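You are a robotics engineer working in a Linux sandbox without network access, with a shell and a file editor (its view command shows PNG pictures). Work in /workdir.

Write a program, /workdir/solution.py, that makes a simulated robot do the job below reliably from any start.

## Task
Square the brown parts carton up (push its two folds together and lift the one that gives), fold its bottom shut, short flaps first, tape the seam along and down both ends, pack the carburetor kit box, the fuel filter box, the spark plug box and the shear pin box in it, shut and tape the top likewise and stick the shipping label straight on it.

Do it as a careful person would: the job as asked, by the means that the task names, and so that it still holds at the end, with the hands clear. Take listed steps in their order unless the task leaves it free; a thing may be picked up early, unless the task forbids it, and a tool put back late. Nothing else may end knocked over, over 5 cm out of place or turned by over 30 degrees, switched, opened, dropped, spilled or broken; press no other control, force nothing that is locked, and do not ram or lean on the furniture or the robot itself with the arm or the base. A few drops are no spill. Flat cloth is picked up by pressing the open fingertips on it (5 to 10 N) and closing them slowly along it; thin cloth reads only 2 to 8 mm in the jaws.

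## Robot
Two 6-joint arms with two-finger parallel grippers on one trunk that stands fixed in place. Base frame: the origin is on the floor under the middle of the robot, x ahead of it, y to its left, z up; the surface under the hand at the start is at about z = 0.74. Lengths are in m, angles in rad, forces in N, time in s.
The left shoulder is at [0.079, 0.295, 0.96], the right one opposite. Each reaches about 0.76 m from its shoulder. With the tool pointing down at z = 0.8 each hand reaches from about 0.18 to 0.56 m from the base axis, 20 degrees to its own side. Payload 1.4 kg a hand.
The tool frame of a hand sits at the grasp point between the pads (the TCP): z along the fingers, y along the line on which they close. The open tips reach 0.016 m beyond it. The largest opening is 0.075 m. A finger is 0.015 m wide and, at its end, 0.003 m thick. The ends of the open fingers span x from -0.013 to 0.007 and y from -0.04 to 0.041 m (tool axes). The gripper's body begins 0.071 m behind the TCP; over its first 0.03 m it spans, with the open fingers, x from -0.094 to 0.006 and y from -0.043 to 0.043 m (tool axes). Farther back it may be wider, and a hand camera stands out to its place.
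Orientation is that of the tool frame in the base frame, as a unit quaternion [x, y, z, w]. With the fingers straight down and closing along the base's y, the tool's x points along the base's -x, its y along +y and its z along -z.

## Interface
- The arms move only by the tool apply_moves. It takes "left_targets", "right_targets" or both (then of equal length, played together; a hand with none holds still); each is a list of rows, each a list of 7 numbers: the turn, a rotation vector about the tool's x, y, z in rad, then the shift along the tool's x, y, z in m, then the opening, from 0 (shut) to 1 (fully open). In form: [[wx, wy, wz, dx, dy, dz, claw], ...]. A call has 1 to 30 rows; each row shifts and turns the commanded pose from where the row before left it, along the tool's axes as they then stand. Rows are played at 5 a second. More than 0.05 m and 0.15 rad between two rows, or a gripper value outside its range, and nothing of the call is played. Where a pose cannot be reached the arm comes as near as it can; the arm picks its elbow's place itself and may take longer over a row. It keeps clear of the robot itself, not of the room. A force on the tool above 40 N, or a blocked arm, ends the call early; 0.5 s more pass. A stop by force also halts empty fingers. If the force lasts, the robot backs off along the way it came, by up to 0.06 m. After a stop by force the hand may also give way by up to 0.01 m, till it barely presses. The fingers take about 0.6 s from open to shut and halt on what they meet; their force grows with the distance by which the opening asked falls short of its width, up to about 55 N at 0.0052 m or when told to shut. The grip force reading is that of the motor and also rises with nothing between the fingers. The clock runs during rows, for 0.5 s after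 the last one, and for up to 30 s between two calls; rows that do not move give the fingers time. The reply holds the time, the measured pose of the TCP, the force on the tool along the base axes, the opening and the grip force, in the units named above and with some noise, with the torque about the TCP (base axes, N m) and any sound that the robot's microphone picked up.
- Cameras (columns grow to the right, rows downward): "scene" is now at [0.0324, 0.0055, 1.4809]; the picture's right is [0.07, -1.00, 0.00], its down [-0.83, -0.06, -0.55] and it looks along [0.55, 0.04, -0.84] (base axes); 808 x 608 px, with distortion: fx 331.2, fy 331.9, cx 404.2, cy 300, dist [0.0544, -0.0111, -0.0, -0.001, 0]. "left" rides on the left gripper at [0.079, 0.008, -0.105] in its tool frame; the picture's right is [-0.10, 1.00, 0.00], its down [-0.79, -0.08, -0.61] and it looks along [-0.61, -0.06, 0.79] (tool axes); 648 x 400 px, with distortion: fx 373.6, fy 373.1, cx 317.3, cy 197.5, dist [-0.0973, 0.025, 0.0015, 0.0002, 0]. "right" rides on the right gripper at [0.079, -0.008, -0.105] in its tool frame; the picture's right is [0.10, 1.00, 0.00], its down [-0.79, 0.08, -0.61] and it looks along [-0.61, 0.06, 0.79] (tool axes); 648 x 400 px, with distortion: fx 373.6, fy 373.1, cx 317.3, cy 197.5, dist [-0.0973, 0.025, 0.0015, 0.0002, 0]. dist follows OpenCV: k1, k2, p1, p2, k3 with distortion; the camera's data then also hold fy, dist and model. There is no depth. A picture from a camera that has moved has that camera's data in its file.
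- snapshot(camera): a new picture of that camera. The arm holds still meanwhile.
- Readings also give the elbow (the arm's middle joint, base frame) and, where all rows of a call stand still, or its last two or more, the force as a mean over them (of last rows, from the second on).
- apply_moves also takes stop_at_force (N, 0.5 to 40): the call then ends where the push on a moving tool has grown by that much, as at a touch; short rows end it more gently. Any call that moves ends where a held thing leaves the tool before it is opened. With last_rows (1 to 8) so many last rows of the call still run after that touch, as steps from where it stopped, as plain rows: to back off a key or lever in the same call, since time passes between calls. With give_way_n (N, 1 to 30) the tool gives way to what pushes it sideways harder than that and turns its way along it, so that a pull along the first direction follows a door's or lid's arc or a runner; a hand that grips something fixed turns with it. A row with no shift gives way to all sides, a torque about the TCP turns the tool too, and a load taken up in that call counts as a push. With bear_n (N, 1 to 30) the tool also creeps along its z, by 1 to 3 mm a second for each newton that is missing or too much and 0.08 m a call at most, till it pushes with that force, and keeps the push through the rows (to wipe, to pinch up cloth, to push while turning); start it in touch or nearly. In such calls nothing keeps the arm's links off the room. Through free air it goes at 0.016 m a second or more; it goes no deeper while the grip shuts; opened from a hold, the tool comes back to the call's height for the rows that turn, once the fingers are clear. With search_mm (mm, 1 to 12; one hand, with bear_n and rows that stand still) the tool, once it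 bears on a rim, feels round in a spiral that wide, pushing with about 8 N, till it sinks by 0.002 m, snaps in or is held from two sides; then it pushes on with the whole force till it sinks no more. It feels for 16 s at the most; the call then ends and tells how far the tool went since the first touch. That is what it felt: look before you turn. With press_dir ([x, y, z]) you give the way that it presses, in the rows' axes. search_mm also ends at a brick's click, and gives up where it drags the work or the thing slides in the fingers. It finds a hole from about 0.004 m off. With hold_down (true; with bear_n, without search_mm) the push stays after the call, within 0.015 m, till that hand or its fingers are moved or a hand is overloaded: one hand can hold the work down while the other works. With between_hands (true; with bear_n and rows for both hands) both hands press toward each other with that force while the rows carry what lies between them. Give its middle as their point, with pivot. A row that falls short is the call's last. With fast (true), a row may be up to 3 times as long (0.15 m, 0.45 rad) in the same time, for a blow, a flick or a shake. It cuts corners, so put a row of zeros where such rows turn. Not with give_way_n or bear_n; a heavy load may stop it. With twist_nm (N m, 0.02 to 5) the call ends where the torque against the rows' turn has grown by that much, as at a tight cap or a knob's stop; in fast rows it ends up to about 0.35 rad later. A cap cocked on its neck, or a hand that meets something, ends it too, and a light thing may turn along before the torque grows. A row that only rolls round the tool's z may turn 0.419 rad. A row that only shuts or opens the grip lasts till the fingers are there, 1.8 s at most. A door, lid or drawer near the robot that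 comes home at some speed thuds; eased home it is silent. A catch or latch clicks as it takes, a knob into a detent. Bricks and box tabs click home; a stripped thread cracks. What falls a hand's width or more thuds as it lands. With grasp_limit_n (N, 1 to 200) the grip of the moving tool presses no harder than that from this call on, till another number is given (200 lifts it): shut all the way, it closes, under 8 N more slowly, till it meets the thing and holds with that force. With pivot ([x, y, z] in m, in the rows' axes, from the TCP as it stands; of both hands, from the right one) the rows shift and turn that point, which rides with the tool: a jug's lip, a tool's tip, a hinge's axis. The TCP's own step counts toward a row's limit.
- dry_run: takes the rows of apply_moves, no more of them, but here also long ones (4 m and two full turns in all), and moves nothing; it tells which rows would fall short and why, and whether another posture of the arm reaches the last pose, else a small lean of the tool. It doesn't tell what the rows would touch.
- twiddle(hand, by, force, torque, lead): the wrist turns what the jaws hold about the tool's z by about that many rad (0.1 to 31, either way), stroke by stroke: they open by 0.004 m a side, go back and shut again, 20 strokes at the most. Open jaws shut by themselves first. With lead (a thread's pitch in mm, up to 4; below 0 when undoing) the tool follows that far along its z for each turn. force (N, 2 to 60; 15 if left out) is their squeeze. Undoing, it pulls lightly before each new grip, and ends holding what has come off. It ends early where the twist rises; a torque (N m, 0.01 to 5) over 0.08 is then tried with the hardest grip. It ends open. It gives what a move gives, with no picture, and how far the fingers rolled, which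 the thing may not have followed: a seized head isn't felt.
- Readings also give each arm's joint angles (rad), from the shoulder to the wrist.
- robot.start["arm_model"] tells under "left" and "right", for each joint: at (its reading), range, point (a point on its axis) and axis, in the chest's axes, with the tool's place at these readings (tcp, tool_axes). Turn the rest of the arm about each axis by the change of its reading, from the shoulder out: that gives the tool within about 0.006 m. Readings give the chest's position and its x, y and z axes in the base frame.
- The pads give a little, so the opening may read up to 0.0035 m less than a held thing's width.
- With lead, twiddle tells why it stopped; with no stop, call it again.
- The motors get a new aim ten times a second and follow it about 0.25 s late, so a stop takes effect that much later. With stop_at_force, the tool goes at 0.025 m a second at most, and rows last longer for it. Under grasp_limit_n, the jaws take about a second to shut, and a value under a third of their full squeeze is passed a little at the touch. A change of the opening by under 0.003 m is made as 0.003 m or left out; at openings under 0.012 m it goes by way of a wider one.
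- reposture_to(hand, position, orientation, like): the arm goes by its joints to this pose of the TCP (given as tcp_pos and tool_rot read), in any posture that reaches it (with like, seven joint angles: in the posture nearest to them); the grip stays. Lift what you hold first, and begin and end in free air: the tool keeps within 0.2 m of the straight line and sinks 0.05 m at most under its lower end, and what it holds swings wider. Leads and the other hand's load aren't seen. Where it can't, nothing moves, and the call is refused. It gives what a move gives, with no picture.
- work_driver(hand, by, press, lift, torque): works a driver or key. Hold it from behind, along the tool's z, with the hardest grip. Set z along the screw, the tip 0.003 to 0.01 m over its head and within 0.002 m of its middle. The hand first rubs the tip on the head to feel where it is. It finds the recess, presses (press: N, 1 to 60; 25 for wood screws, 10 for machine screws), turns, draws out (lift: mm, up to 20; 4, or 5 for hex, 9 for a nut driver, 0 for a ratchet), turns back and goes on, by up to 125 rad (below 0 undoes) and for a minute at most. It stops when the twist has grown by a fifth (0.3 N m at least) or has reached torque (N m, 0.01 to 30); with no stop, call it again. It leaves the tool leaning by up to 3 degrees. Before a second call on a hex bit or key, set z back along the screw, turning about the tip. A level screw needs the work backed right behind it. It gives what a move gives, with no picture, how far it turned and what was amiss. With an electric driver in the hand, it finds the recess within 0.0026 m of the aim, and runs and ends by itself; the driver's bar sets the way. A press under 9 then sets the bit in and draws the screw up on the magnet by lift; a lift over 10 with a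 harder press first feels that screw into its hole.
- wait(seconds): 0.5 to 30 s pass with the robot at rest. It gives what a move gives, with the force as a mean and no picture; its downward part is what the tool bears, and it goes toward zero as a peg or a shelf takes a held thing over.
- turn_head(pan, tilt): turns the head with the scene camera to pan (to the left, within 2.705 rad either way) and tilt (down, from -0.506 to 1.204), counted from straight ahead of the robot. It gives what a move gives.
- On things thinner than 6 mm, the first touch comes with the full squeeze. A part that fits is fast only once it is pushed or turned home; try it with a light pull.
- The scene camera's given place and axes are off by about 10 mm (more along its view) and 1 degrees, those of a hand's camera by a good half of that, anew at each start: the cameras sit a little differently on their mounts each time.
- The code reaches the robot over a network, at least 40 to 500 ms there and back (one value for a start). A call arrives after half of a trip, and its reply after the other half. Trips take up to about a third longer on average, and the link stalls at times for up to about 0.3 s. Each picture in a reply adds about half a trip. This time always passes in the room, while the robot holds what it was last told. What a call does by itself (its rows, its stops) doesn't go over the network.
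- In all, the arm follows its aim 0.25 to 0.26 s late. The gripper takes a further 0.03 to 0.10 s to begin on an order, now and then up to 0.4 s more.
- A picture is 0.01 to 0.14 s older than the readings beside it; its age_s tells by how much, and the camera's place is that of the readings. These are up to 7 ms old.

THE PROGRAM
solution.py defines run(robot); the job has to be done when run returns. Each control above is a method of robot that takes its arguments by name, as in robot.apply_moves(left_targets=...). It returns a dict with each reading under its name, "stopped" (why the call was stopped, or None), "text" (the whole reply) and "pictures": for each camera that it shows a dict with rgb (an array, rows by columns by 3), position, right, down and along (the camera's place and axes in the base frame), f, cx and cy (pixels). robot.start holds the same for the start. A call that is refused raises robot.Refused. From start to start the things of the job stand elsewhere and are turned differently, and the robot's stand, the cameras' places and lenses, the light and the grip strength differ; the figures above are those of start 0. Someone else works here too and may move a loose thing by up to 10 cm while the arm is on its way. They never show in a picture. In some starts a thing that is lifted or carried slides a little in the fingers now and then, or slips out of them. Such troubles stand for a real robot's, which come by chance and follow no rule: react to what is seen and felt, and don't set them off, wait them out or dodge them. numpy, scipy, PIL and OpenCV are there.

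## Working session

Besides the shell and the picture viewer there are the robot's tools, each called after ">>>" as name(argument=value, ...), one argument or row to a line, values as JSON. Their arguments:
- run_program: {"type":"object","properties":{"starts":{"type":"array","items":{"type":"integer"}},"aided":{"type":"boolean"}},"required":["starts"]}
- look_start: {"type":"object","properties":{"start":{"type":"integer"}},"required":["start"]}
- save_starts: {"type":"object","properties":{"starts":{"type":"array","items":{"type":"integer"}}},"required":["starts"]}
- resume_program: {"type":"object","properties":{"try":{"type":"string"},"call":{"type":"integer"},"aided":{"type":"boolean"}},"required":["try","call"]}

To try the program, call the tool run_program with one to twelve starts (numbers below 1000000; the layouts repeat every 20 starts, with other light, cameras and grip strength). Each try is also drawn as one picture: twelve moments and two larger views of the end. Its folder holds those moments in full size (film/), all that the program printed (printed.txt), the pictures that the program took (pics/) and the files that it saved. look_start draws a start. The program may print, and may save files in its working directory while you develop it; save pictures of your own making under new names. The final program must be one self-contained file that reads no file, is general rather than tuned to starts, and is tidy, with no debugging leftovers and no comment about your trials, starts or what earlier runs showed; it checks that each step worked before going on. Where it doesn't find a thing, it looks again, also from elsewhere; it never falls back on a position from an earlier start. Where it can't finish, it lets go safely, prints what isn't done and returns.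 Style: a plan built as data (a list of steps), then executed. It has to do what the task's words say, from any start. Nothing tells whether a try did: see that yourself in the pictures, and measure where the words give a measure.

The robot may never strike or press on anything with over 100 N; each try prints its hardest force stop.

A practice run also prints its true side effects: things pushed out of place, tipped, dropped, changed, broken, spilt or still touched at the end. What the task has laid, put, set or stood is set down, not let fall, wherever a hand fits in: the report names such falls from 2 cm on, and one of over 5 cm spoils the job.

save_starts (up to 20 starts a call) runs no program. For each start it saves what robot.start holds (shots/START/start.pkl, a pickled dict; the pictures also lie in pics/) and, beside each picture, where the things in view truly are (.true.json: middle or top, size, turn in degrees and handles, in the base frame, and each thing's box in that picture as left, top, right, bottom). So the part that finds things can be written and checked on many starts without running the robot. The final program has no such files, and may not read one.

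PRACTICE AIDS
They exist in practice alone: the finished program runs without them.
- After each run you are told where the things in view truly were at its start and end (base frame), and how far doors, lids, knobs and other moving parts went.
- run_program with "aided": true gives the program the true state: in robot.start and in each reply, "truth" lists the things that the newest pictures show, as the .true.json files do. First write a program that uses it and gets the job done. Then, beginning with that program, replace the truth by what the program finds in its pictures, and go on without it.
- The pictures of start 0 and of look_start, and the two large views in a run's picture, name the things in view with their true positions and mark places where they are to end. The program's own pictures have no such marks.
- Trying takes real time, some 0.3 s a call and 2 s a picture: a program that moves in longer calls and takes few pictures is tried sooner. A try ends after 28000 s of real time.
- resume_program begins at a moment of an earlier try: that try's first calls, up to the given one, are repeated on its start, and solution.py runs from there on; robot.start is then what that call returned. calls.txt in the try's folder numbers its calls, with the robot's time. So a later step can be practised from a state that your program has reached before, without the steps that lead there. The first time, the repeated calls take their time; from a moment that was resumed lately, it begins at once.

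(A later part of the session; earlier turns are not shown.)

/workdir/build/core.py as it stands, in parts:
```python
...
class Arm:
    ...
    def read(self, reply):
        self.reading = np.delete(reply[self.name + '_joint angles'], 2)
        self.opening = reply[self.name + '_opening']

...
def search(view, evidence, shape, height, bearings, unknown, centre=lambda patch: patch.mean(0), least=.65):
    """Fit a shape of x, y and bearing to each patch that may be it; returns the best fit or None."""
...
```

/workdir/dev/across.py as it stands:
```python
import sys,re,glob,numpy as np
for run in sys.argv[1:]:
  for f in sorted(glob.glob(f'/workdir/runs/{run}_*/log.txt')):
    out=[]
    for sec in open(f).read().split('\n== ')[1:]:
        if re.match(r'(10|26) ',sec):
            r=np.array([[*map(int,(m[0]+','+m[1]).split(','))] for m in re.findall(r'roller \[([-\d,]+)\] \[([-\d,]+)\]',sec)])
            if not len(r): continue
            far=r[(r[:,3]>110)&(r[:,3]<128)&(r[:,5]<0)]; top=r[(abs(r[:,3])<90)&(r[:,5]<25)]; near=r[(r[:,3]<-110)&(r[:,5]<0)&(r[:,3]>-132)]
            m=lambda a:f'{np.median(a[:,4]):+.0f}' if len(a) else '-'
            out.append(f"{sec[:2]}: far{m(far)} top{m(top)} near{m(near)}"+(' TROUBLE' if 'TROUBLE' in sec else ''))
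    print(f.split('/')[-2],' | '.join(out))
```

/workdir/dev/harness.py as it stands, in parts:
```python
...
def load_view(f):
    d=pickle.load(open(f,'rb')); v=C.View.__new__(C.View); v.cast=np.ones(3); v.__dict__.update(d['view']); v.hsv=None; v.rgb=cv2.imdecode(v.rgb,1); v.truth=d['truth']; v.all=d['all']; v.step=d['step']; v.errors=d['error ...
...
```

```bash
cd /workdir; python3 dev/across.py 111; cat > dev/tp.py <<'EOF'
"""tp.py run_dir step nth : compact taping log"""
import sys,re
secs=[s for s in open(f'/workdir/runs/{sys.argv[1]}/log.txt').read().split('\n== ')[1:] if s.startswith(sys.argv[2]+' ')]
s=secs[int(sys.argv[3])]; last=None; out=[]
for l in s.split('\n')[1:]:
    if l.startswith('#'):
        n=l.split()[0]; h=''.join(w[0].upper() for w in re.findall(r'rip|snap|thud',l)); st=l.split('| ')[-1]
        c=re.search(r'C\[(.*?)\]y(-?\d+)',st); fl=' '.join(x for x in st.split() if re.match(r'[bf][bt]f|[lr][bt]f',x) and not x.endswith('90'))
        state=(c.group(1)[:-4]+'y'+c.group(2) if c else '')+' '+fl
        e=re.search(r'R \S+ e(\S+)',l)
    elif 'roller [' in l:
        m=re.findall(r'\[([-\d,]+)\]',l); out.append(f'{n} {m[0]}|{m[1]} {h}'+(f' <{state}>' if state!=last else '')); last=state
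    elif 'TROUBLE' in l: out.append(l[:90]); break
    elif re.match(r'\s+(bias|straddle|shifted)',l): out.append(l.strip())
print('; '.join(out))
EOF
python3 dev/tp.py 111_start89 26 0; echo; python3 dev/tp.py 111_start88 10 0;  echo; python3 dev/tp.py 111_start88 26 0; echo; python3 dev/tp.py 111_start82 26 0
```

```text
111_start26 10: far+53 top- near- TROUBLE
111_start46 10: far+2 top+0 near-2 | 26: far+8 top+7 near+3 TROUBLE | 26: far+7 top+3 near-2 TROUBLE | 26: far+4 top+2 near-3 TROUBLE | 26: far+2 top+0 near-3 TROUBLE
111_start66 10: far-8 top-6 near-9 | 26: far-13 top-9 near-12
111_start80 
111_start81 10: far+3 top+3 near+1 | 26: far+4 top+3 near+2
111_start82 10: far+2 top+2 near+0 | 26: far+0 top+0 near-2 TROUBLE | 26: far+0 top+2 near+4
111_start83 10: far-3 top-6 near-8 | 26: far-4 top-4 near-4
111_start84 10: far-1 top-1 near-3 | 26: far+0 top+2 near+2
111_start85 10: far+1 top+2 near+2 | 26: far-6 top-5 near-6
111_start88 10: far+15 top+18 near+17 TROUBLE | 10: far+11 top- near- TROUBLE | 10: far+0 top+0 near+0 | 26: far+13 top+12 near+11 TROUBLE | 26: far+0 top-2 near-2
111_start89 10: far+1 top+2 near-1 | 26: far-3 top- near- TROUBLE
111_start94 10: far-4 top-2 near-1 | 26: far-2 top-4 near-3
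straddle [-11,-3,-6]; shifted [10,7,0] -1.4; #676 145,4,-35|156,8,-36  <412,-44y-26 btf64 ftf52 ltf-37 rtf89>; #677 121,-4,-57|133,-1,-57 ; #678 109,1,-53|122,4,-54 ; #679 109,0,-47|121,3,-49 ; #680 109,3,-46|122,5,-48 ; #681 129,4,-38|120,4,-42 R; #682 122,0,-32|120,0,-37 R; #683 122,-4,-27|121,-3,-31 ; #684 121,-2,-17|122,-3,-22 ; #685 121,-1,-9|120,-2,-14 R; #686 117,0,-4|121,1,-8 ; #687 111,2,7|115,5,4 ; #688 101,3,12|106,4,8 ; #689 118,-14,0|121,-15,-3 ; bias [-5,-4,-29]; #691 122,-23,-7|123,-21,-23 ; #692 119,-15,-4|122,-15,-21 ; #693 116,-16,8|123,-13,-8  <412,-44y-27 btf65 ftf52 ltf-38 rtf89>; #695 -36,-29,-38|124,-19,-60 S <290,38y-36 btf50 ftf44 ltf-11 rtf89>; #696 -19,-35,-31|140,-22,-51  <288,38y-36 btf46 ftf44 ltf-7 rtf89>; #697 -29,-28,-9|129,-24,-28  <288,41y-35 btf59 ftf44 ltf-6 rtf89>; #698 -37,-30,10|118,-28,-8  <288,41y-35 btf53 ftf44 ltf-6 rtf89>; #702 -38,-38,11|118,-38,-6  <288,41y-35 btf54 ftf44 ltf-6 rtf89>; #703 -30,-9,2|126,-9,-14  <288,41y-35 btf55 ftf44 ltf-6 rtf89>; #704 -43,-33,18|116,-43,2  <288,50y-32 btf51 ftf44 ltf-4 rtf89>; #705 -43,-25,17|117,-37,2 ; #706 -43,-24,17|117,-37,2 ; #707 -43,-24,17|117,-37,2 ; TROUBLE 26 Trouble('the roller does not get down over the near edge of the carton')

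straddle [-4,2,3]; shifted [0,-3,0] -129m; #230 148,0,-29|162,19,-37  < btf3 lbf92>; #231 125,-3,-58|139,15,-66 ; #232 110,-2,-55|128,14,-63 ; #233 105,-1,-51|123,16,-59 ; #234 106,3,-48|122,20,-56 ; #235 106,1,-45|121,17,-52 ; #236 132,1,-37|121,15,-48 ; #237 121,0,-42|122,15,-52 ; #238 122,1,-41|124,16,-52 ; #239 122,0,-41|122,15,-51 ; #240 122,-2,-39|121,14,-50 R; #241 122,-2,-37|123,14,-47 ; #242 121,-3,-32|120,12,-43 ; #243 121,-2,-20|121,13,-31 R; #244 121,-1,-10|121,14,-21 ; #245 118,-2,-6|122,13,-16 R; #246 114,0,-1|122,16,-10 ; #247 112,2,6|122,17,-2 ; #248 106,6,18|115,22,9 ; #249 87,5,23|96,22,15 ; #250 81,3,23|89,19,15 ; bias [-5,-4,-6]; #252 71,0,14|80,16,15 ; #253 44,-3,14|52,14,14 ; #254 20,-3,14|28,13,15 ; #256 -14,2,15|-5,19,15 S < bbf53 btf4 lbf92>; #257 -44,1,14|-36,18,14 ; #258 -70,0,13|-65,18,13  < bbf53 btf3 lbf92>; #259 -93,-1,11|-90,17,13 ; #263 -98,-2,10|-95,15,14  < bbf53 lbf92>; #264 -102,-3,14|-99,12,13 ; #265 -103,-6,13|-99,11,13 ; #266 -103,-4,13|-99,11,13  < bbf53 ftf2 lbf92>; #267 -119,5,7|-117,20,6 ; #268 -133,-7,-13|-128,10,-12 ; #269 -135,13,-13|-131,30,-10 ; #270 -128,7,-15|-124,23,-12 ; #271 -124,1,-19|-125,18,-14 ; #272 -124,0,-25|-124,15,-19 ; #273 -124,0,-40|-124,17,-35 ; #274 -124,0,-53|-124,17,-48 ; #275 -122,-3,-59|-124,13,-57 ; #276 -125,-2,-59|-127,15,-56  < bbf52 ftf3 lbf92>; #277 -130,8,-49|-129,20,-47 ; #278 -153,-3,-47|-156,13,-48  < bbf49 ftf2 lbf92>; #281 -159,-2,62|-161,13,61  < bbf49 fbf53 ftf2 lbf92 rbf89>; TROUBLE 10 Trouble('the tape does not run in one piece down the near end')

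straddle [-4,1,1]; shifted [-2,0,0] -96m; #819 149,-2,-33|158,14,-42  <422,-47y-25 >; #820 123,-6,-59|135,9,-69 ; #821 114,-1,-52|126,14,-62 ; #822 109,1,-50|119,15,-59 ; #823 110,2,-46|120,15,-55 ; #824 131,3,-37|120,15,-48 ; #825 122,3,-38|120,16,-50 ; #826 122,2,-38|121,13,-50 R; #827 121,-1,-38|120,11,-50 ; #828 121,-4,-27|118,8,-38 R; #829 122,-4,-19|122,8,-31 ; #830 122,-1,-11|120,12,-22 ; #831 118,-1,-6|119,11,-17 R; #832 113,-2,-2|121,11,-11 ; #833 112,1,7|119,13,-3 ; #834 107,4,16|116,18,6 ; #835 100,5,21|109,17,11 ; #836 100,7,21|105,20,10 ; bias [-1,-4,-8]; #838 75,-4,15|82,8,13 R; #839 50,-1,15|57,11,13 R; #840 25,2,17|31,13,13 R; #842 -11,1,17|-5,12,13 R; #843 -43,1,17|-36,12,13 R; #844 -69,-1,14|-65,12,12 RR; #845 -92,0,12|-90,12,11 R; #849 -99,-2,12|-96,10,11 R; #850 -103,-5,13|-101,6,11 ; #851 -103,-4,13|-101,6,11 ; #852 -110,-2,11|-108,8,9 ; #853 -115,-2,11|-112,11,10 ; #854 -129,-11,-13|-126,2,-14 ; #855 -132,17,-16|-129,29,-15 ; #856 -128,5,-19|-124,18,-16 ; #857 -131,6,-20|-125,17,-16 ; #858 -131,3,-27|-124,14,-22 ; #859 -131,1,-41|-124,10,-37 R; #860 -131,0,-53|-125,11,-49 ; #861 -129,-2,-53|-124,8,-52 ; #862 -132,1,-50|-126,10,-50 S; #863 -152,-10,-53|-151,1,-54 ; #866 -159,0,58|-157,10,54 ; TROUBLE 26 Trouble('the tape does not run in one piece down the near end')

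straddle [-4,0,-1]; shifted [-1,0,0] 688m; #725 156,4,-32|140,7,-35  <418,-37y-26 >; #726 134,-3,-56|120,0,-59 ; #727 134,2,-49|120,4,-52 ; #728 121,1,-41|122,1,-46 R; #729 123,0,-39|120,-1,-45 ; #730 123,-1,-27|122,-3,-33 R; #731 122,-2,-14|121,-2,-19 ; #732 123,0,-8|121,-1,-14 R; #733 122,-1,-6|121,0,-10 ; #734 122,-1,5|119,1,-1 ; #735 113,4,15|112,3,10 ; #736 95,1,17|92,1,12 ; #737 89,1,19|84,0,12 R; bias [12,-4,-10]; #739 68,0,15|63,-1,13 R; #740 43,-1,15|38,-2,13 R; #741 20,1,16|15,0,13 R; #743 -13,0,16|-19,-1,13 R; #744 -44,3,19|-50,0,12 R; #745 -69,4,21|-73,3,12 R; #746 -91,2,24|-94,2,11 RR; #750 -96,0,24|-98,-5,12 ; #751 -103,-7,12|-107,-11,10 ; #752 -104,-8,12|-108,-12,10 ; #753 -118,-8,-2|-123,-13,-5 ; #754 -124,9,-15|-129,6,-15 ; #755 -120,2,-17|-124,0,-23 ; #756 -119,1,-17|-123,-1,-23 R; #757 -119,1,-27|-123,1,-32 ; #758 -120,1,-40|-126,-2,-47 R; #759 -120,0,-52|-123,-2,-58 SR; #760 -120,0,-54|-124,-3,-59 S; #761 -152,-4,-53|-159,-7,-55 ; #764 -157,2,57|-164,-1,56 ; TROUBLE 26 Trouble('the tape does not run in one piece down the near end')
```

```bash
cd /workdir; ls runs/111_start88/ | grep -E "v(2[0-9][0-9]|3[0-9][0-9])_" | tr '\n' ' '; grep -n "def true_roller" -A12 dev/harness.py;  grep -n "def gun_error" -A8 dev/harness.py; grep -h "gun seen\|    gun \[" runs/111_start88/log.txt; python3 dev/views.py 3 3 330,130,520,330 runs/111_start88/v251_scene.pkl runs/111_start88/v837_scene.pkl runs/111_start82/v738_scene.pkl
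```

```text
v200_right.pkl v209_scene.pkl v210_scene.pkl v213_right.pkl v217_right.pkl v228_scene.pkl v251_scene.pkl v260_scene.pkl v282_scene.pkl v293_scene.pkl v295_scene.pkl v296_scene.pkl v299_right.pkl v303_right.pkl v314_scene.pkl v334_scene.pkl v345_scene.pkl v347_scene.pkl v348_scene.pkl v353_scene.pkl v357_scene.pkl v363_scene.pkl v364_scene.pkl v367_right.pkl v371_right.pkl v382_scene.pkl 50:def true_roller(run):
51-    p=gun_pose(run.body.right,C.TAPING_GRIP); c=true_carton(C.replace(run.carton))
52-    return p and (p[0]-c.point(0,0,0))@C.spin(C.Z,c.bearing)
53-S.gun_error,S.true_roller=gun_error,true_roller
54-def box_error(b):
55-    t=S.truth[b.name]; return (b.place-t['centre'])[:2],round(C.nearest(b.bearing-t['yaw'],0,180))
56-def box_in_hand(a,b):
57-    t=S.truth[b.name]; return (np.array(t['centre'])-a.point())@a.turn(),'tilt',t.get('tilt'),'z',t['centre'][2],'' if b.name in S.fresh else 'stale'
58-def packed(job):
59-    c=true_carton(C.replace(job.carton)); out=[]
60-    for b in job.boxes:
61-        t=S.truth[b.name]
62-        if b.packed: out.append(f"{b.name[:2]} {I((np.array(t['centre'])-c.place)@C.spin(C.Z,c.bearing)*1e3-C.Z*(7.4+500*b.measures[2]))} y{C.nearest(t['yaw']-c.bearing,0,180):.0f} t{t.get('tilt')}"+('' if b.name in S.fresh else '?'))
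48:def gun_error(arm,hold):
49-    p=gun_pose(arm,hold); return p and (p[0]-arm.point(hold.own(C.Gun.ROLLER)))@p[1]
50-def true_roller(run):
51-    p=gun_pose(run.body.right,C.TAPING_GRIP); c=true_carton(C.replace(run.carton))
52-    return p and (p[0]-c.point(0,0,0))@C.spin(C.Z,c.bearing)
53-S.gun_error,S.true_roller=gun_error,true_roller
54-def box_error(b):
55-    t=S.truth[b.name]; return (b.place-t['centre'])[:2],round(C.nearest(b.bearing-t['yaw'],0,180))
56-def box_in_hand(a,b):
    gun seen [4,-9,0] 523m 91 0
    gun [-4,-1,-6]
    gun seen [4,0,0] 1.1 96 1
    gun [3,11,-2]
    gun seen [5,0,0] 1.3 96 1
    gun [3,10,-1]
    gun seen [5,0,0] 1.2 96 1
    gun [2,10,-5]
    gun seen [5,1,0] 1.1 96 1
    gun [1,11,-2]
    gun seen [5,1,0] 827m 96 1
    gun [3,12,-5]
    gun seen [3,3,0] 888m 91 0
    gun [-1,10,-2]
```

View /workdir/pics/a.png

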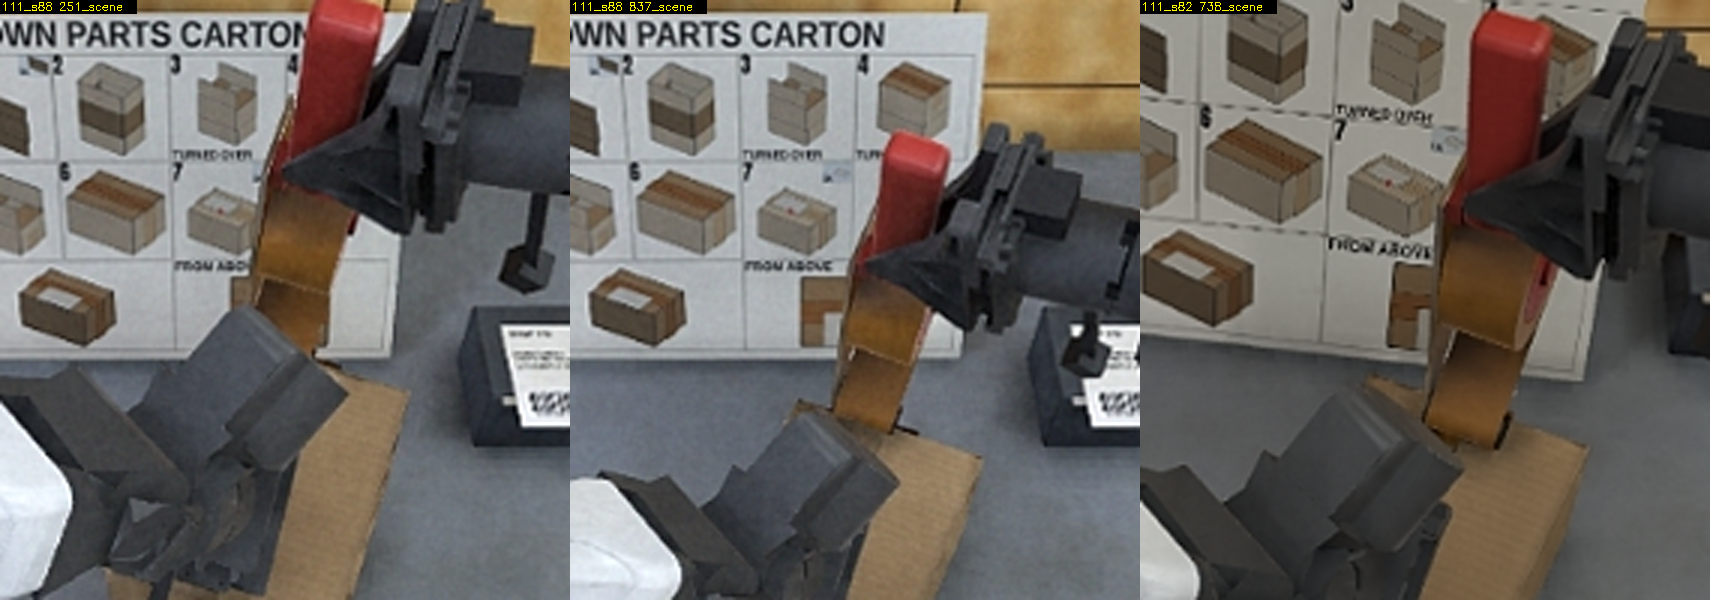

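```bash
cd /workdir; sed -n 36,47p dev/harness.py; dev/py <<'EOF'
import harness as H
v=H.load_view('runs/111_start88/v251_scene.pkl')
print([k for k in v.truth]); print(v.all.get('red tape gun')); print(len(v.robot))
EOF
awk '/^== 22 /{c++} c==1' runs/111_start89/log.txt | awk '/^== 24/{exit} {print}' | sed 's/bbf90 //; s/ fbf90//; s/ lbf90//; s/ rbf90//; s/ lw8.//' | cut -c1-140 | head -64; sed -n 60,194p src/64_flaps.py
```

```text
    return c
S.true_carton=true_carton
def carton_error(c):
    try: t=true_carton(C.replace(c)); return 'err',(c.place-t.place)[:2],round(c.bearing-t.bearing),'true',I(t.flaps)
    except Exception: return '?'
S.carton_error=carton_error
def gun_pose(arm,hold):
    t=S.fresh.get('red tape gun')
    if not t: return None
    h=np.array(t['handles'][0]); d=np.array(t['centre'])-h; G=arm.turn()@hold.turn.T
    w=C.unit(G[:,2]-C.unit(d)*(G[:,2]@C.unit(d))); Gt=C.frame(w,d)@C.frame(C.Z,C.vec(.0937,.0177,0)).T
    return h+Gt@C.Gun.ROLLER,G
['carburetor kit box', 'spark plug box', 'shear pin box', 'shipping label', 'carton right bottom flap', 'red tape gun', 'carton right wall', 'carton back bottom flap', 'carton back wall', 'carton left bottom flap', 'carton right top flap', 'carton front top flap', 'carton back top flap', 'carton left wall', 'carton left top flap', 'carton leaflet']
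{'name': 'red tape gun', 'centre': [0.521, -0.07, 1.086], 'size': [0.307, 0.125, 0.058], 'yaw': 3.0, 'tilt': 96, 'foot_top_z': [0.919, 1.253], 'handles': [[0.479, -0.066, 1.171]]}
102
== 22 fold the short top flaps (call 587, t 947)
#588 look scene | C[441,25,795]y-25t90
    carton [408,-43] -24.0 1.7 [-31.3,6.1,2.7,1.9] 99 (err [-3,3] 1 true -32,1,1,1)
#589 L 237,30,962 e0,-2,6 o75   | C[412,-46,795]y-25t90 ltf-32
#590 R 539,-106,959 e-5,-2,3 o0   | C[412,-46,795]y-25t90 ltf-32
#591 L 242,29,895 e0,-1,5 o75 R 539,-102,904 e-1,0,3 o0   | C[412,-46,795]y-25t90 ltf-32
#592 look scene | C[412,-46,795]y-25t90 ltf-32
#593 L 278,16,897 e-1,4,0 o75 R 507,-90,895 e7,-5,-5 o0   | C[412,-46,795]y-25t90 ltf-32 rtf5
#594 L 309,2,857 e0,2,6 o75 R 506,-89,897 e10,-7,-3 o0   | C[411,-46,795]y-25t90 rtf6
    felt [1.4] [51] ((4 0)) [0,0,0]
#595 L 314,-3,858 e-16,12,-7 o75 R 494,-84,895 e23,-11,-2 o0   | C[408,-45,795]y-25t90 ltf6 rtf17
    felt [16.2] [51] ((4 4)) [-29,-134,0]
#596 L 315,-3,858 e-11,9,-4 o75 R 481,-78,890 e23,-9,2 o0   | C[408,-45,795]y-25t90 ltf6 rtf31
    felt [31.8] [53] ((4 7)) [-697,321,0]
#597 L 314,-3,858 e-6,4,0 o75 R 466,-65,886 e19,1,9 o0   | C[408,-45,795]y-25t90 ltf6 rtf49
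    felt [49.8] [62] ((4 9)) [-1.4,0.7,0.0]
#598 L 312,0,856 e3,-1,6 o75 R 457,-64,880 e11,4,16 o0   | C[408,-45,795]y-25t90 ltf4 rtf56
    felt [57.8] [66] ((4 2)) [-2.1,1.2,0.0]
#599 look scene | C[408,-45,795]y-25t90 ltf4 rtf56
#600 L 295,12,890 e2,3,-3 o75 R 504,-85,902 e-3,2,2 o0   | C[408,-45,795]y-25t90 ltf-5 rtf26
    felt [-20.9,4.4] [48,57] ((4 0) (4 0)) [0,0,0]
#601 L 330,-12,920 e0,2,4 o75 R 479,-77,900 e5,-2,2 o0   | C[408,-45,795]y-25t90 ltf-5 rtf29
    felt [18.1,29.0] [78,62] ((4 4) (4 -2)) [0,0,0]
#602 L 343,-10,890 e1,1,6 o75 R 467,-72,878 e14,0,6 o0   | C[408,-45,795]y-25t90 ltf-5 rtf51
    felt [39.0,53.5] [58,54] ((4 -22) (4 -9)) [0,0,0]
#603 L 342,-9,876 e4,-2,10 o75 R 464,-72,876 e11,3,9 o0   | C[408,-45,795]y-25t90 ltf-8 rtf54
    felt [48.3,56.7] [46,55] ((4 -25) (4 -8)) [0,0,0]
#604 look scene | C[408,-45,795]y-25t90 ltf-8 rtf54
    slid -4m [46.2,53.8,4.6,1.3]
    felt [48.3,56.7] [46,55] ((5 -25) (5 -8)) [0,0,0]
#605 L 350,-12,867 e8,-6,15 o75 R 454,-67,861 e7,5,16 o0   | C[408,-45,795]y-25t90 ltf-8 rtf70
    felt [64.0,74.5] [49,59] ((5 -19) (5 -8)) [0,0,0]
#606 L 367,-19,871 e27,-16,34 o75 R 450,-67,844 e-8,8,16 o0   | C[408,-45,795]y-25t90 ltf3 rtf88
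    felt [67.8,91.2] [67,61] ((5 -15) (5 -12)) [0,0,0]
#607 L 340,-3,828 e12,-9,9 o75 R 457,-71,833 e-11,6,10 o0   | C[408,-45,795]y-25t90 ltf-33 rtf102
    felt [119.1,103.7] [35,54] ((6 -25) (5 -18)) [0,0,0]
#608 L 343,-11,814 e36,-28,29 o75 R 469,-74,814 e-13,8,6 o0   | C[408,-45,795]y-25t90 ltf-35 rtf129
    felt [130.2,127.5] [48,52] ((6 -8) (5 -17)) [0,0,0]
#609 L 343,-11,814 e36,-28,29 o75 R 478,-79,802 e-25,9,2 o0   | C[408,-45,795]y-25t90 ltf-35 rtf150
    felt [130.2,144.5] [48,53] ((6 -4) (5 -14)) [0,0,0]
#610 wait   | C[408,-45,795]y-25t90 ltf-35 rtf150
#611 look scene | C[408,-45,795]y-25t90 ltf-35 rtf150
#612 L 328,-4,948 e5,1,-6 o75 R 491,-80,957 e-3,1,1 o0   | C[406,-45,795]y-26t90 ltf-12 rtf89
#613 L 266,501,1027 e5,1,-2 o75   | C[406,-45,795]y-26t90 ltf-12 rtf89
#614 R 261,-499,1031 e1,1,1 o75   | C[437,26,795]y-26t90
#615 look scene | C[437,26,795]y-26t90
    carton [401,-41] -25.0 614m [92.4,90.1,2.2,1.1] 97 (err [-5,3] 1 true -12,89,1,0)
#616 wait   | C[437,26,795]y-26t90
== 23 fold the long top flaps (call 616, t 998)
#617 look scene | C[437,26,795]y-26t90
    carton [402,-42] -25.5 469m [95.1,90.4,2.4,1.1] 96 (err [-4,3] 0 true -12,89,1,0)
#618 L 368,59,967 e1,1,5 o45   | C[406,-45,795]y-26t90 ltf-12 rtf89
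#619 R 289,-115,968 e0,0,-1 o0   | C[406,-45,795]y-26t90 ltf-12 rtf89
#620 L 380,46,863 e13,-11,19 o45 R 292,-110,900 e1,0,4 o0   | C[406,-45,795]y-26t90 ltf-21 rtf89
#621 L 373,41,856 e13,0,12 o45 R 297,-85,904 e-7,-2,0 o0   | C[406,-45,795]y-26t90 ltf-27 rtf89
    felt [-5.1] [55] ((5 0)) [0,0,0]
#622 L 369,40,855 e27,22,10 o45 R 307,-73,909 e-10,-5,-6 o0   | C[403,-48,795]y-26t90 btf8 ftf2 ltf-27 rtf89
    felt [9.2] [61] ((5 -1)) [-1.7,0.1,0.0]
#623 L 369,40,855 e33,17,16 o45 R 306,-70,892 e-13,-9,-11 o0   | C[403,-48,795]y-26t90 btf13 ftf2 ltf-27 rtf89
    felt [16.3] [44] ((5 -8)) [-2.8,0.4,0.0]
#624 L 369,40,855 e39,15,20 o46 R 307,-63,890 e-14,-10,-11 o0   | C[403,-48,795]y-26t90 btf21 ftf2 ltf-27 rtf89
    felt [24.8] [45] ((5 2)) [-4.0,0.6,0.0]
#625 L 369,40,855 e40,15,20 o46 R 311,-57,889 e-15,-10,-12 o0   | C[403,-47,795]y-26t90 btf29 ftf2 ltf-28 rtf89
    felt [33.4] [48] ((5 11)) [-4.0,0.8,0.0]
        if steady:
            other = body.other(fold.arm)
            trim = (trim + 120 * at_height(steady.place - other.point(steady.at), 0)).clip(-4, 4)
            goals[other] = [replace(steady, push=steady.push + trim - at_height(push, 0))]
        before = angles, targets
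        body.move(goals, step=.012)
    return False


def short_folds(body, carton):
    bearing = carton.bearing
    return (Fold(body.left, carton.point(-.109, 0, -.008), carton.along,
                 {-45: (bearing, 42, 0), 0: (bearing, 24, 0), 25: (bearing, 25, 0), 60: (bearing, 35, 0),
                  100: (bearing, 42, 0), 145: (bearing, 30, 0)}, 1, .052),
            Fold(body.right, carton.point(.109, 0, -.008), -carton.along,
                 {-45: (77, 52, 30), 0: (89, 52, 30), 45: (89, 48, 35), 90: (109, 41, 24), 145: (97, 28, 6)}, 0))


def crease_alone(body, fold, other, angle):
    """Bend one short flap while the other hand backs up the opposite wall."""
    backing, force = other.beside(0, .004, -20), fold.force
    body.move({other.arm: [other.beside(-.012, .015, -20), backing],
               fold.arm: [fold.goal(-10), fold.goal(0, 2 * fold.inward)]}, step=.012)
    bent = turn_flaps(body, [fold], angle, backing, most=8, tries=12)
    body.look()  #DEV
    body.move({other.arm: [backing, backing, other.beside(-.02, .02, -20), other.goal(-20)],
               fold.arm: [fold.goal(angle / 2), fold.goal(0)]}, step=.012)
    fold.force, fold.outward = force, 0
    return bent


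def has_slid(job):
    """Whether the stiffer short flap has pushed the carton along, instead of turning half shut like the other."""
    carton = job.carton
    seen = replace(carton, flaps=np.r_[45, 45, carton.flaps[2:]])
    seen.find(job.body.look(), [job.gun.block()], job.clutter)
    note('slid', (seen.place - carton.place) @ carton.along, seen.flaps)  #DEV
    return abs((seen.place - carton.place) @ carton.along) > .02


def fold_short_flaps(job, bends):
    """Bend the near and the far flap well past shut, so that they spring back to about level."""
    body, carton = job.body, keep_in_place(job) if job.carton.quarters else job.see_carton()
    if carton.flaps[2:].max() > 35:
        return
    folds = near, far = short_folds(body, carton)
    edges = [(fold, Carton.FLAP * sin(angle), Carton.FLAP * cos(angle) - .02, angle)
             for fold, angle in zip(folds, np.minimum(carton.flaps, 0))]
    for fold, inward, _, _ in edges:
        job.travel(fold.arm, fold.beside(inward - .04, .11, -45))
    body.move({fold.arm: [fold.beside(inward - .035, up, angle)] for fold, inward, up, angle in edges})
    body.look()  #DEV
    body.move({fold.arm: [replace(fold.beside(inward - .005, up, angle), push=2 * fold.inward)]
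               for fold, inward, up, angle in edges}, step=.012)
    one_by_one, job.flaps_begun = job.flaps_begun, True
    if one_by_one:
        crease_alone(body, far, near, 85)
        crease_alone(body, near, far, 85)
    elif carton.quarters:
        crease_alone(body, far, near, 55)
    if not turn_flaps(body, folds, 45, most=7, tries=9) or not one_by_one and has_slid(job):
        body.move({fold.arm: [fold.beside(-.03, .055, 0), fold.beside(-.04, .11, -45)] for fold in folds}, step=.02)
        raise Trouble('the short flaps do not give')
    for fold in folds:
        fold.force = 5
    turn_flaps(body, folds, bends, wiggle=carton.across * 3, enough=min(bends) - 12)
    body.wait(5)
    body.look()  #DEV
    body.move({fold.arm: [fold.beside(.045, .01, 90), fold.beside(.035, .05, 60), fold.beside(.015, .11, 60)]
               for fold in folds}, step=.02)
    job.park()
    if job.see_carton([90, 90, *carton.flaps[2:]]).flaps[1] < 55:
        raise Trouble('the far flap is not creased')
    job.flaps_begun = False


def long_folds(body, carton):
    along = -.07 if carton.quarters else -.02
    return (Fold(body.left, carton.point(along, .079, -.004), -carton.across,
                 {0: (-94, 52, -7), 90: (-94, 44, -42)}, 0, .058, 6, 1),
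            Fold(body.right, carton.point(along, -.079, -.004), carton.across,
                 {angle: (carton.bearing + 90, tilt, 90) for angle, tilt in ((0, 55), (45, 46), (90, 40))}, 0, .054, 5))


def way_in(fold, flap):
    """A fingertip's way to the outside of a long flap that stands at this angle."""
    splay = min(flap, 0)
    return [fold.beside(.07 * sin(splay) - .035, .12, 0), fold.beside(.05 * sin(splay) - .03, .047, 0), fold.goal(splay)]


def approach(job, ways):
    """Bring the hands in together along {arm: [over, near, there]}."""
    for arm, way in ways.items():
        job.travel(arm, way[0])
    for k, step in ((1, .03), (2, .012)):
        job.body.move({arm: [way[k]] for arm, way in ways.items()}, step=step)


def steadying(carton, left):
    """The left hand's way in to where it backs up the carton while the right long flap is folded.

    On the packed carton it stands astride the left flap, so that its inner finger holds down the
    near flap, which the boxes keep from being bent far enough to lie level by itself.
    """
    if carton.quarters:
        astride = Goal(carton.point(-.075, .075, -.012), tool(carton.bearing, 45), .6)
        return [astride.shifted(Z * .12), astride, astride.shifted(carton.across * -.018)]
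    return [left.beside(-.035, .12, 0), left.beside(-.025, .032, 0), left.beside(0, .032, 0)]


def fold_long_flaps(job):
    """Press the long flaps shut, one after the other, until they are creased."""
    body, carton = job.body, job.see_carton()
    folds = left, right = long_folds(body, carton)
    over, near, steady = way = steadying(carton, left)
    approach(job, {left.arm: way, right.arm: way_in(right, carton.flaps[3])})
    if not turn_flaps(body, [right], 35, steady, most=9, tries=9):
        raise Trouble('the long flap catches on the short ones')
    turn_flaps(body, [right], 87, steady)
    body.look()  #DEV
    body.move({left.arm: [near], right.arm: [right.goal(90, -8 * Z)]}, step=.012)
    pin, way = Goal(right.arm.point(), tool(carton.bearing + 90, 25, 90), 0, -9 * Z), way_in(left, carton.flaps[2])
    body.go(left.arm, *([over, *way[:2]] if carton.quarters else way[1:2]))
    body.move({left.arm: way[2:], right.arm: [pin]}, step=.012)
    body.look()  #DEV
    turn_flaps(body, [left], 87, pin)
    body.move({left.arm: [left.goal(90, -8 * Z)], right.arm: [pin]}, step=.012)
    body.wait(10)
    body.look()  #DEV
    body.move({fold.arm: [fold.goal(60), fold.goal(30), fold.beside(.01, .11, 30)] for fold in folds}, step=.02)
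    job.park()
    if job.see_carton([90, 90, 53, 53]).flaps[2:].min() < 30:
        raise Trouble('a long flap is not creased')
```

```bash
cd /workdir; sed -n 1,66p src/64_flaps.py; awk '/^== 22 /{c++} c==1' runs/111_start84/log.txt | sed 's/bbf90 //; s/ fbf90//; s/ lbf90//; s/ rbf90//; s/ lw8.//' | cut -c1-140 | sed -n 17,28p
```

```text
# ---------------------------------------------------------------------------------------------
# Folding the flaps
# ---------------------------------------------------------------------------------------------

@dataclass
class Fold:
    """A fingertip that turns a flap about its crease."""
    arm: Arm
    crease: np.ndarray
    inward: np.ndarray
    turns: dict             # the hand's bearing, tilt and roll at some angles of the flap
    grip: float
    radius: float = .055
    force: float = 4
    outward: float = 0
    at: np.ndarray = field(default_factory=TIP.copy)

    def ray(self, angle):
        return Z * cos(angle) + self.inward * sin(angle)

    def felt(self):
        """The fingertip's angle about the crease, and its distance from it."""
        offset = self.arm.point(self.at) - self.crease
        return nearest(atan(offset @ self.inward, offset[2]), 60), math.hypot(offset @ self.inward, offset[2])

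    def goal(self, angle, push=NOTHING):
        return Goal(self.crease + self.radius * self.ray(angle), tool_along(angle, self.turns), self.grip, push, self.at)

    def beside(self, inward, up, angle):
        return Goal(self.crease + self.inward * inward + Z * up, tool_along(angle, self.turns), self.grip, at=self.at)


def turn_flaps(body, folds, goal, steady=None, wiggle=NOTHING, enough=180, lead=14, most=10, tries=16):
    """Turn flaps in step, each with no more force than it needs, and tell if they got to their goals.

    With one flap alone, the other hand stays at the goal `steady` and takes up the level force.
    Beyond the angle `enough`, or somewhat before it under a hard push, a flap that meets something
    counts as there.
    """
    goal, before, trim = np.full(len(folds), goal, float), None, NOTHING
    for _ in range(tries):
        angles, radii = np.array([fold.felt() for fold in folds]).T
        note('felt', angles, radii, [(fold.force, round(fold.outward * 10)) for fold in folds], trim)  #DEV
        stuck = np.zeros(len(folds), bool) if before is None else (
            (angles - before[0] < .3 * (before[1] - before[0])) & (before[1] - before[0] > 5))
        home = angles > enough - 6 * np.array([max(0, fold.force - 5) for fold in folds])
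        goal = np.where(stuck & home, angles, goal)
        if (angles > goal - 3).all():
            return True
        stuck &= ~home
        targets = np.minimum(np.minimum(angles, angles.min() + lead) + lead, goal + 2)
        sways = (1, -.7, 0) if stuck.any() and angles.max() > 50 else (0,)
        goals = {}
        for k, fold in enumerate(folds):
            fold.force = min(most, fold.force + stuck[k])
            fold.outward = float(np.clip(fold.outward + 100 * (fold.radius - radii[k]), -2.5, 2.5))
            between = (angles[k] + targets[k]) / 2
            push = fold.force * fold.ray(between + 90) + fold.outward * fold.ray(between)
            goals[fold.arm] = [fold.goal(targets[k], push + wiggle * sway * fold.arm.side) for sway in sways]
        if steady:
            other = body.other(fold.arm)
            trim = (trim + 120 * at_height(steady.place - other.point(steady.at), 0)).clip(-4, 4)
            goals[other] = [replace(steady, push=steady.push + trim - at_height(push, 0))]
        before = angles, targets
        body.move(goals, step=.012)
    return False
#521 L 316,16,853 e-20,20,-18 o75 R 469,-67,890 e22,-8,6 o0   | C[418,-36,795]y-32t90 ltf8 rtf46
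    felt [42.7] [61] ((4 17)) [-122,-766,0]
#522 L 317,15,854 e-15,14,-12 o75 R 462,-63,883 e19,-3,15 o0   | C[418,-36,795]y-32t90 ltf8 rtf56
    felt [53.3] [62] ((4 12)) [-292,-422,0]
#523 look scene | C[418,-36,795]y-32t90 ltf8 rtf56
#524 L 300,32,887 e0,4,-7 o75 R 506,-89,903 e-1,-2,2 o0   | C[418,-36,795]y-32t90 ltf-4 rtf26
    felt [-25.6,-1.1] [46,57] ((4 0) (4 0)) [0,0,0]
#525 L 327,9,917 e-4,5,-1 o75 R 483,-78,904 e5,-4,3 o0   | C[418,-36,795]y-32t90 ltf6 rtf28
    felt [12.5,22.1] [74,63] ((4 6) (4 -2)) [0,0,0]
#526 L 357,-8,907 e6,-7,12 o75 R 470,-74,883 e13,-5,6 o0   | C[418,-36,795]y-32t90 ltf32 rtf50
    felt [39.2,44.9] [79,53] ((4 -16) (4 -11)) [0,0,0]
#527 L 353,-1,884 e9,-8,16 o75 R 465,-72,877 e12,-3,9 o0   | C[418,-36,795]y-32t90 ltf41 rtf56
```

```bash
cd /workdir; f() { sed 's/bbf90 //; s/ fbf90//; s/ lbf90//; s/ rbf90//; s/ lw8.//; s/,795\]/]/; s/t90//' | cut -c1-${1:-130}; }; grep -n "    carton \[" runs/111_start46/log.txt | sed -n '/^[0-9]*:/p' | awk -F: '$1>1180' | cut -c1-110 | head -14; python3 dev/tp.py 111_start46 26 0 | cut -c1-2200; echo; python3 dev/tp.py 111_start46 26 3 | cut -c1-2200; grep -h "packed (" runs/111_start46/log.txt | tail -1
```

```text
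1190:    carton [381,-76] -9.2 1.4 [90.8,90.2,11.2,51.5] 97 (err [-4,-3] 1 true 87,90,3,53)
1192:    carton [381,-75] -9.2 987m [91.0,90.1,10.7,52.8] 97 (err [-4,-3] 1 true 87,90,3,53)
1212:    carton [407,-42] -26.8 1.8 [91.8,92.1,2.3,57.4] 98 (err [-4,-5] 0 true 87,90,3,53)
1216:    carton [408,-42] -26.8 1.7 [93.4,93.0,2.5,58.5] 98 (err [-4,-5] 0 true 87,90,3,53)
1256:    carton [388,-78] -6.3 1.9 [90.7,89.7,5.9,52.0] 98 (err [-4,-3] 1 true 87,90,3,53)
1268:    carton [388,-78] -6.3 1.4 [90.7,90.2,5.6,51.2] 97 (err [-4,-3] 1 true 87,90,3,53)
1270:    carton [388,-78] -6.3 1.1 [91.5,90.5,6.0,51.2] 97 (err [-4,-3] 1 true 87,90,3,53)
1290:    carton [409,-43] -27.0 1.9 [92.4,90.7,2.9,57.3] 97 (err [-4,-6] 0 true 86,90,3,53)
1294:    carton [409,-42] -26.9 971m [92.8,92.9,2.5,55.2] 98 (err [-4,-5] 0 true 86,90,3,53)
1348:    carton [393,-94] -5.5 1.7 [91.5,89.7,19.0,52.2] 97 (err [-4,-3] 0 true 88,90,18,53)
1360:    carton [392,-95] -5.7 2.0 [91.8,89.4,18.7,52.1] 97 (err [-4,-4] 0 true 88,90,18,53)
1362:    carton [392,-95] -5.6 1.2 [92.5,89.9,19.1,52.3] 97 (err [-4,-4] 0 true 88,90,18,53)
1382:    carton [409,-41] -25.9 1.2 [92.9,91.2,26.9,53.0] 97 (err [-4,-5] 0 true 88,90,18,53)
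1386:    carton [409,-41] -26.3 1.3 [93.4,91.2,27.9,54.4] 97 (err [-4,-5] 0 true 88,90,18,53)
straddle [-5,-8,2]; shifted [-3,0,0] 400m; #985 153,1,-28|143,16,-25  <408,-50y-18 >; #986 129,-4,-57|120,8,-54 ; #987 130,-2,-49|122,8,-46 ; #988 131,1,-47|120,12,-45 ; #989 124,4,-37|121,14,-37 R; #990 122,-1,-35|122,8,-36 ; #991 123,-1,-24|122,8,-25 ; #992 122,-3,-18|120,6,-18 R; #993 122,-2,-10|120,8,-10 ; #994 120,0,-2|120,9,-3 ; #995 112,0,6|115,11,6 R; #996 89,6,11|90,15,13 ; #997 78,-1,13|78,8,12 R; bias [12,-4,-16]; #999 68,1,14|68,7,13 ; #1000 43,1,16|40,7,13 R; #1001 17,-1,16|17,6,13 R; #1003 -14,0,17|-16,4,13 R; #1004 -45,3,19|-46,7,12 R; #1005 -66,4,23|-68,7,12 R; #1006 -87,5,26|-90,6,11 R; #1010 -94,-2,25|-98,-2,10 R; #1011 -99,-9,12|-101,-11,12 ; #1012 -99,-9,14|-103,-9,11 ; #1013 -102,-3,12|-105,-3,12 ; #1014 -119,-6,-7|-126,-6,-9 ; #1015 -121,12,-14|-126,14,-12 ; #1016 -117,3,-15|-124,6,-15 ; #1017 -117,2,-15|-125,3,-16 R; #1018 -118,1,-26|-124,3,-26 R; #1019 -117,2,-40|-124,4,-41 R; #1020 -118,-4,-57|-126,0,-58 SR; #1021 -118,-4,-57|-124,-1,-56 S; #1022 -150,0,-50|-158,3,-46 ; #1025 -157,4,58|-162,7,64 ; TROUBLE 26 Trouble('the tape does not run in one piece down the near end')

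straddle [-3,-7,1]; shifted [-1,0,0] 556m; #1270 154,-1,-29|146,9,-28  <408,-49y-18 >; #1271 128,-5,-57|122,1,-56 ; #1272 128,-1,-50|121,5,-50 ; #1273 128,0,-47|121,5,-47 ; #1274 125,5,-39|120,9,-41 R; #1275 122,-2,-36|121,0,-38 R; #1276 122,-3,-29|121,1,-31 ; #1277 123,-1,-18|122,1,-21 ; #1278 122,0,-8|121,2,-12 R; #1279 120,-1,-5|122,3,-7 ; #1280 113,2,6|115,7,5 ; #1281 109,4,11|111,8,10 ; #1282 93,3,14|95,6,12 ; #1283 85,-2,16|84,1,12 R; bias [9,-4,-13]; #1285 68,-1,14|66,0,13 ; #1286 43,-1,14|42,0,13 R; #1287 20,1,15|19,1,13 R; #1289 -12,2,16|-13,2,12 R; #1290 -42,3,18|-42,0,12 R; #1291 -66,5,22|-67,0,12 R; #1292 -85,4,25|-87,-1,11 R; #1296 -92,-1,24|-95,-8,11 R; #1297 -96,-7,13|-99,-14,11 ; #1298 -98,-7,13|-99,-13,11 ; #1299 -101,-4,13|-101,-12,12 ; #1300 -109,0,12|-111,-7,10 ; #1301 -125,-14,-17|-127,-20,-16 ; #1302 -123,19,-11|-127,15,-10 ; #1303 -121,6,-18|-124,0,-17 ; #1304 -118,-1,-17|-125,-4,-16 R; #1305 -119,1,-16|-125,-2,-16 ; #1306 -120,2,-27|-123,-2,-26 R; #1307 -119,1,-41|-125,-3,-40 ; #1308 -120,-3,-56|-124,-7,-56 RSR; #1309 -118,-3,-58|-123,-6,-55 SRS; #1310 -148,0,-48|-154,-4,-45 ; #1313 -153,3,58|-160,-1,65 ; TROUBLE 26 Trouble('the tape does not run in one piece down the near end')
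```

```bash
cd /workdir; f() { sed 's/bbf90 //; s/ fbf90//; s/ lbf90//; s/ rbf90//; s/ lw8.//; s/,795\]/]/; s/t90//' | cut -c1-${1:-130}; }; awk '/^== 31 /{c++} c>=1' runs/111_start66/log.txt | grep -v "miss \|wait" | f 150 | awk '/^== 33/{exit} {print}' | head -75; tail -5 runs/111_start66/log.txt | f; grep -B3 -A1 "stopped" runs/111_start66/log.txt | f 220 | head -12
```

```text
== 31 take the label (call 1101, t 1816)
#1102 look scene | C[426,92]y11
    find shipping label ([219,-477,815] -57.0 99 98)
#1103 R 166,-433,889 e-2,3,-1 o34   | C[426,92]y11
#1105 look right | C[426,92]y11
    label -20 32 [-4,-3,-6] 2.1 93
    label first 0 3m 140m
#1106 R 179,-433,876 e-7,2,-4 o34   | C[426,92]y11
#1107 R 184,-432,818 e-2,3,-1 o34   | C[426,92]y11
    GAP r body7
#1108 R 189,-438,810 e-1,3,-1 o34   | C[426,92]y11
#1109 R 187,-442,811 e-4,3,-1 o34   | C[426,92]y11
#1110 look right | C[426,92]y11
#1111 R 188,-448,836 e-2,-2,21 o0 stopped in row 1 (right hand): the force on the tool passed its limit at 47 N (the reading  | C[426,92]y11
#1112 look right | C[426,92]y11
#1113 R 189,-448,895 e-6,2,-12 o0   | C[426,92]y11
#1114 look right | C[426,92]y11
    left behind 0 (true [-314,-433,9] -69 53 )
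#1115 R 191,-450,945 e-3,-1,-12 o0   | C[426,92]y11
    GAP r body0
  print: Trying to take the label: the robot refused a move (it found no way there; nothing moved).
TROUBLE 31 Trouble('the robot refused a move (it found no way there; nothing moved)')
  @ call:560 < mycall:92 < reset_aim:615 < take_label:2539 < carry_out:2709
#1117 look scene | C[426,92]y11
#1118 L 252,500,1110 e-2,-1,-1 o75   | C[426,92]y11
#1119 R 188,-456,1007 e-4,-6,-15 o0   | C[426,92]y11
#1120 reposture_to   | C[426,92]y11
#1121 L 254,501,1032 e-5,1,2 o75   | C[426,92]y11
#1122 R 257,-498,1027 e-3,2,-3 o0   | C[426,92]y11
== 31 take the label (call 1123, t 1841)
#1124 look scene | C[426,92]y11
#1125 look scene | C[426,92]y11
    find shipping label None
#1126 turn_head   | C[426,92]y11
#1127 look scene | C[426,92]y11
    find shipping label None
#1128 turn_head   | C[426,92]y11
#1129 look scene | C[426,92]y11
    find shipping label None
#1130 turn_head   | C[426,92]y11
#1131 R 567,-1,1137 e-2,-1,-3 o0   | C[444,17]y11 btf90 ftf90 ltf90 rtf91
#1132 look scene | C[444,17]y11 btf90 ftf90 ltf90 rtf91
#1133 R 262,-502,1030 e2,-1,0 o0   | C[426,92]y11
    find shipping label None
#1134 turn_head   | C[426,92]y11
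#1135 L 569,5,1134 e-1,4,-5 o75   | C[444,17]y11 btf90 ftf90 ltf90 rtf91
#1136 look scene | C[444,17]y11 btf90 ftf90 ltf90 rtf91
#1137 L 257,503,1031 e-3,2,0 o75   | C[426,92]y11
    find shipping label ([534,-329,815] 43.5 85 84)
#1138 turn_head   | C[426,92]y11
#1139 R 503,-388,893 e0,-1,3 o34   | C[444,17]y11 btf90 ltf90 rtf91
#1141 look right | C[444,17]y11 btf90 ltf90 rtf91
    label -20 70 [-13,-68,56] 6.2 61
  print: Trying to take the label: the label is not where it was.
TROUBLE 31 Trouble('the label is not where it was')
  @ pinch_label:2505 < take_label:2530 < carry_out:2709
#1142 look scene | C[444,17]y11 btf90 ltf90 rtf91
#1143 L 253,503,1110 e-3,0,-1 o75   | C[444,17]y11 btf90 ltf90 rtf91
#1144 R 502,-387,966 e-1,-1,-7 o34   | C[444,17]y11 btf90 ltf90 rtf91
#1145 L 255,501,1030 e-5,1,1 o75   | C[444,17]y11 btf90 ltf90 rtf91
#1146 R 260,-501,1025 e0,-1,-5 o0   | C[426,92]y11
== 31 take the label (call 1147, t 1886)
#1148 look scene | C[426,92]y11
== 32 lay the label on the carton (call 1149, t 1888)
#1150 look scene | C[426,92]y11
#1151 R 402,37,972 e1,-1,2 o0   | C[444,17]y11 btf90 ftf90 ltf90 rtf91
#1152 R 404,39,918 e2,1,3 o0   | C[444,17]y11 btf90 ftf90 ltf90 rtf91
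#1154 look scene | C[444,17]y11 btf90 ftf90 ltf90 rtf91
    held [-28.7,15.2] [-5,-1] 100 90 (true [20,42,48] 9 23 )
#1155 R 382,31,913 e1,-2,-2 o0   | C[444,17]y11 btf90 ftf90 ltf90 rtf91
#1157 look scene | C[444,17]y11 btf90 ftf90 rtf91
    held [-29.3,13.1] [-1,-2] 100 91 (true [-2,30,43] 1 23 )
#1158 R 385,35,914 e-1,2,5 o0   | C[444,17]y11 btf90 ftf90 rtf91
#1159 R 386,34,901 e-1,2,3 o0   | C[444,17]y11 btf90 ftf90 rtf91
#1160 R 382,32,886 e-1,2,3 o0   | C[444,17]y11 btf90 ftf90 rtf91
    stuck 3m 32m 75m 97 (true [-2,31,-3] 0 0 )
#1187 wait   | C[425,92]y11
#1188 look scene | C[425,92]y11
#1189 turn_head   | C[425,92]y11
END done t 1968 real 2282
#1109 R 187,-442,811 e-4,3,-1 o34   | C[426,92]y11
    miss [4,-1,0]
#1110 look right | C[426,92]y11
#1111 R 188,-448,836 e-2,-2,21 o0 stopped in row 1 (right hand): the force on the tool passed its limit at 47 N (the reading  | C[426,92]y11
#1112 look right | C[426,92]y11
```

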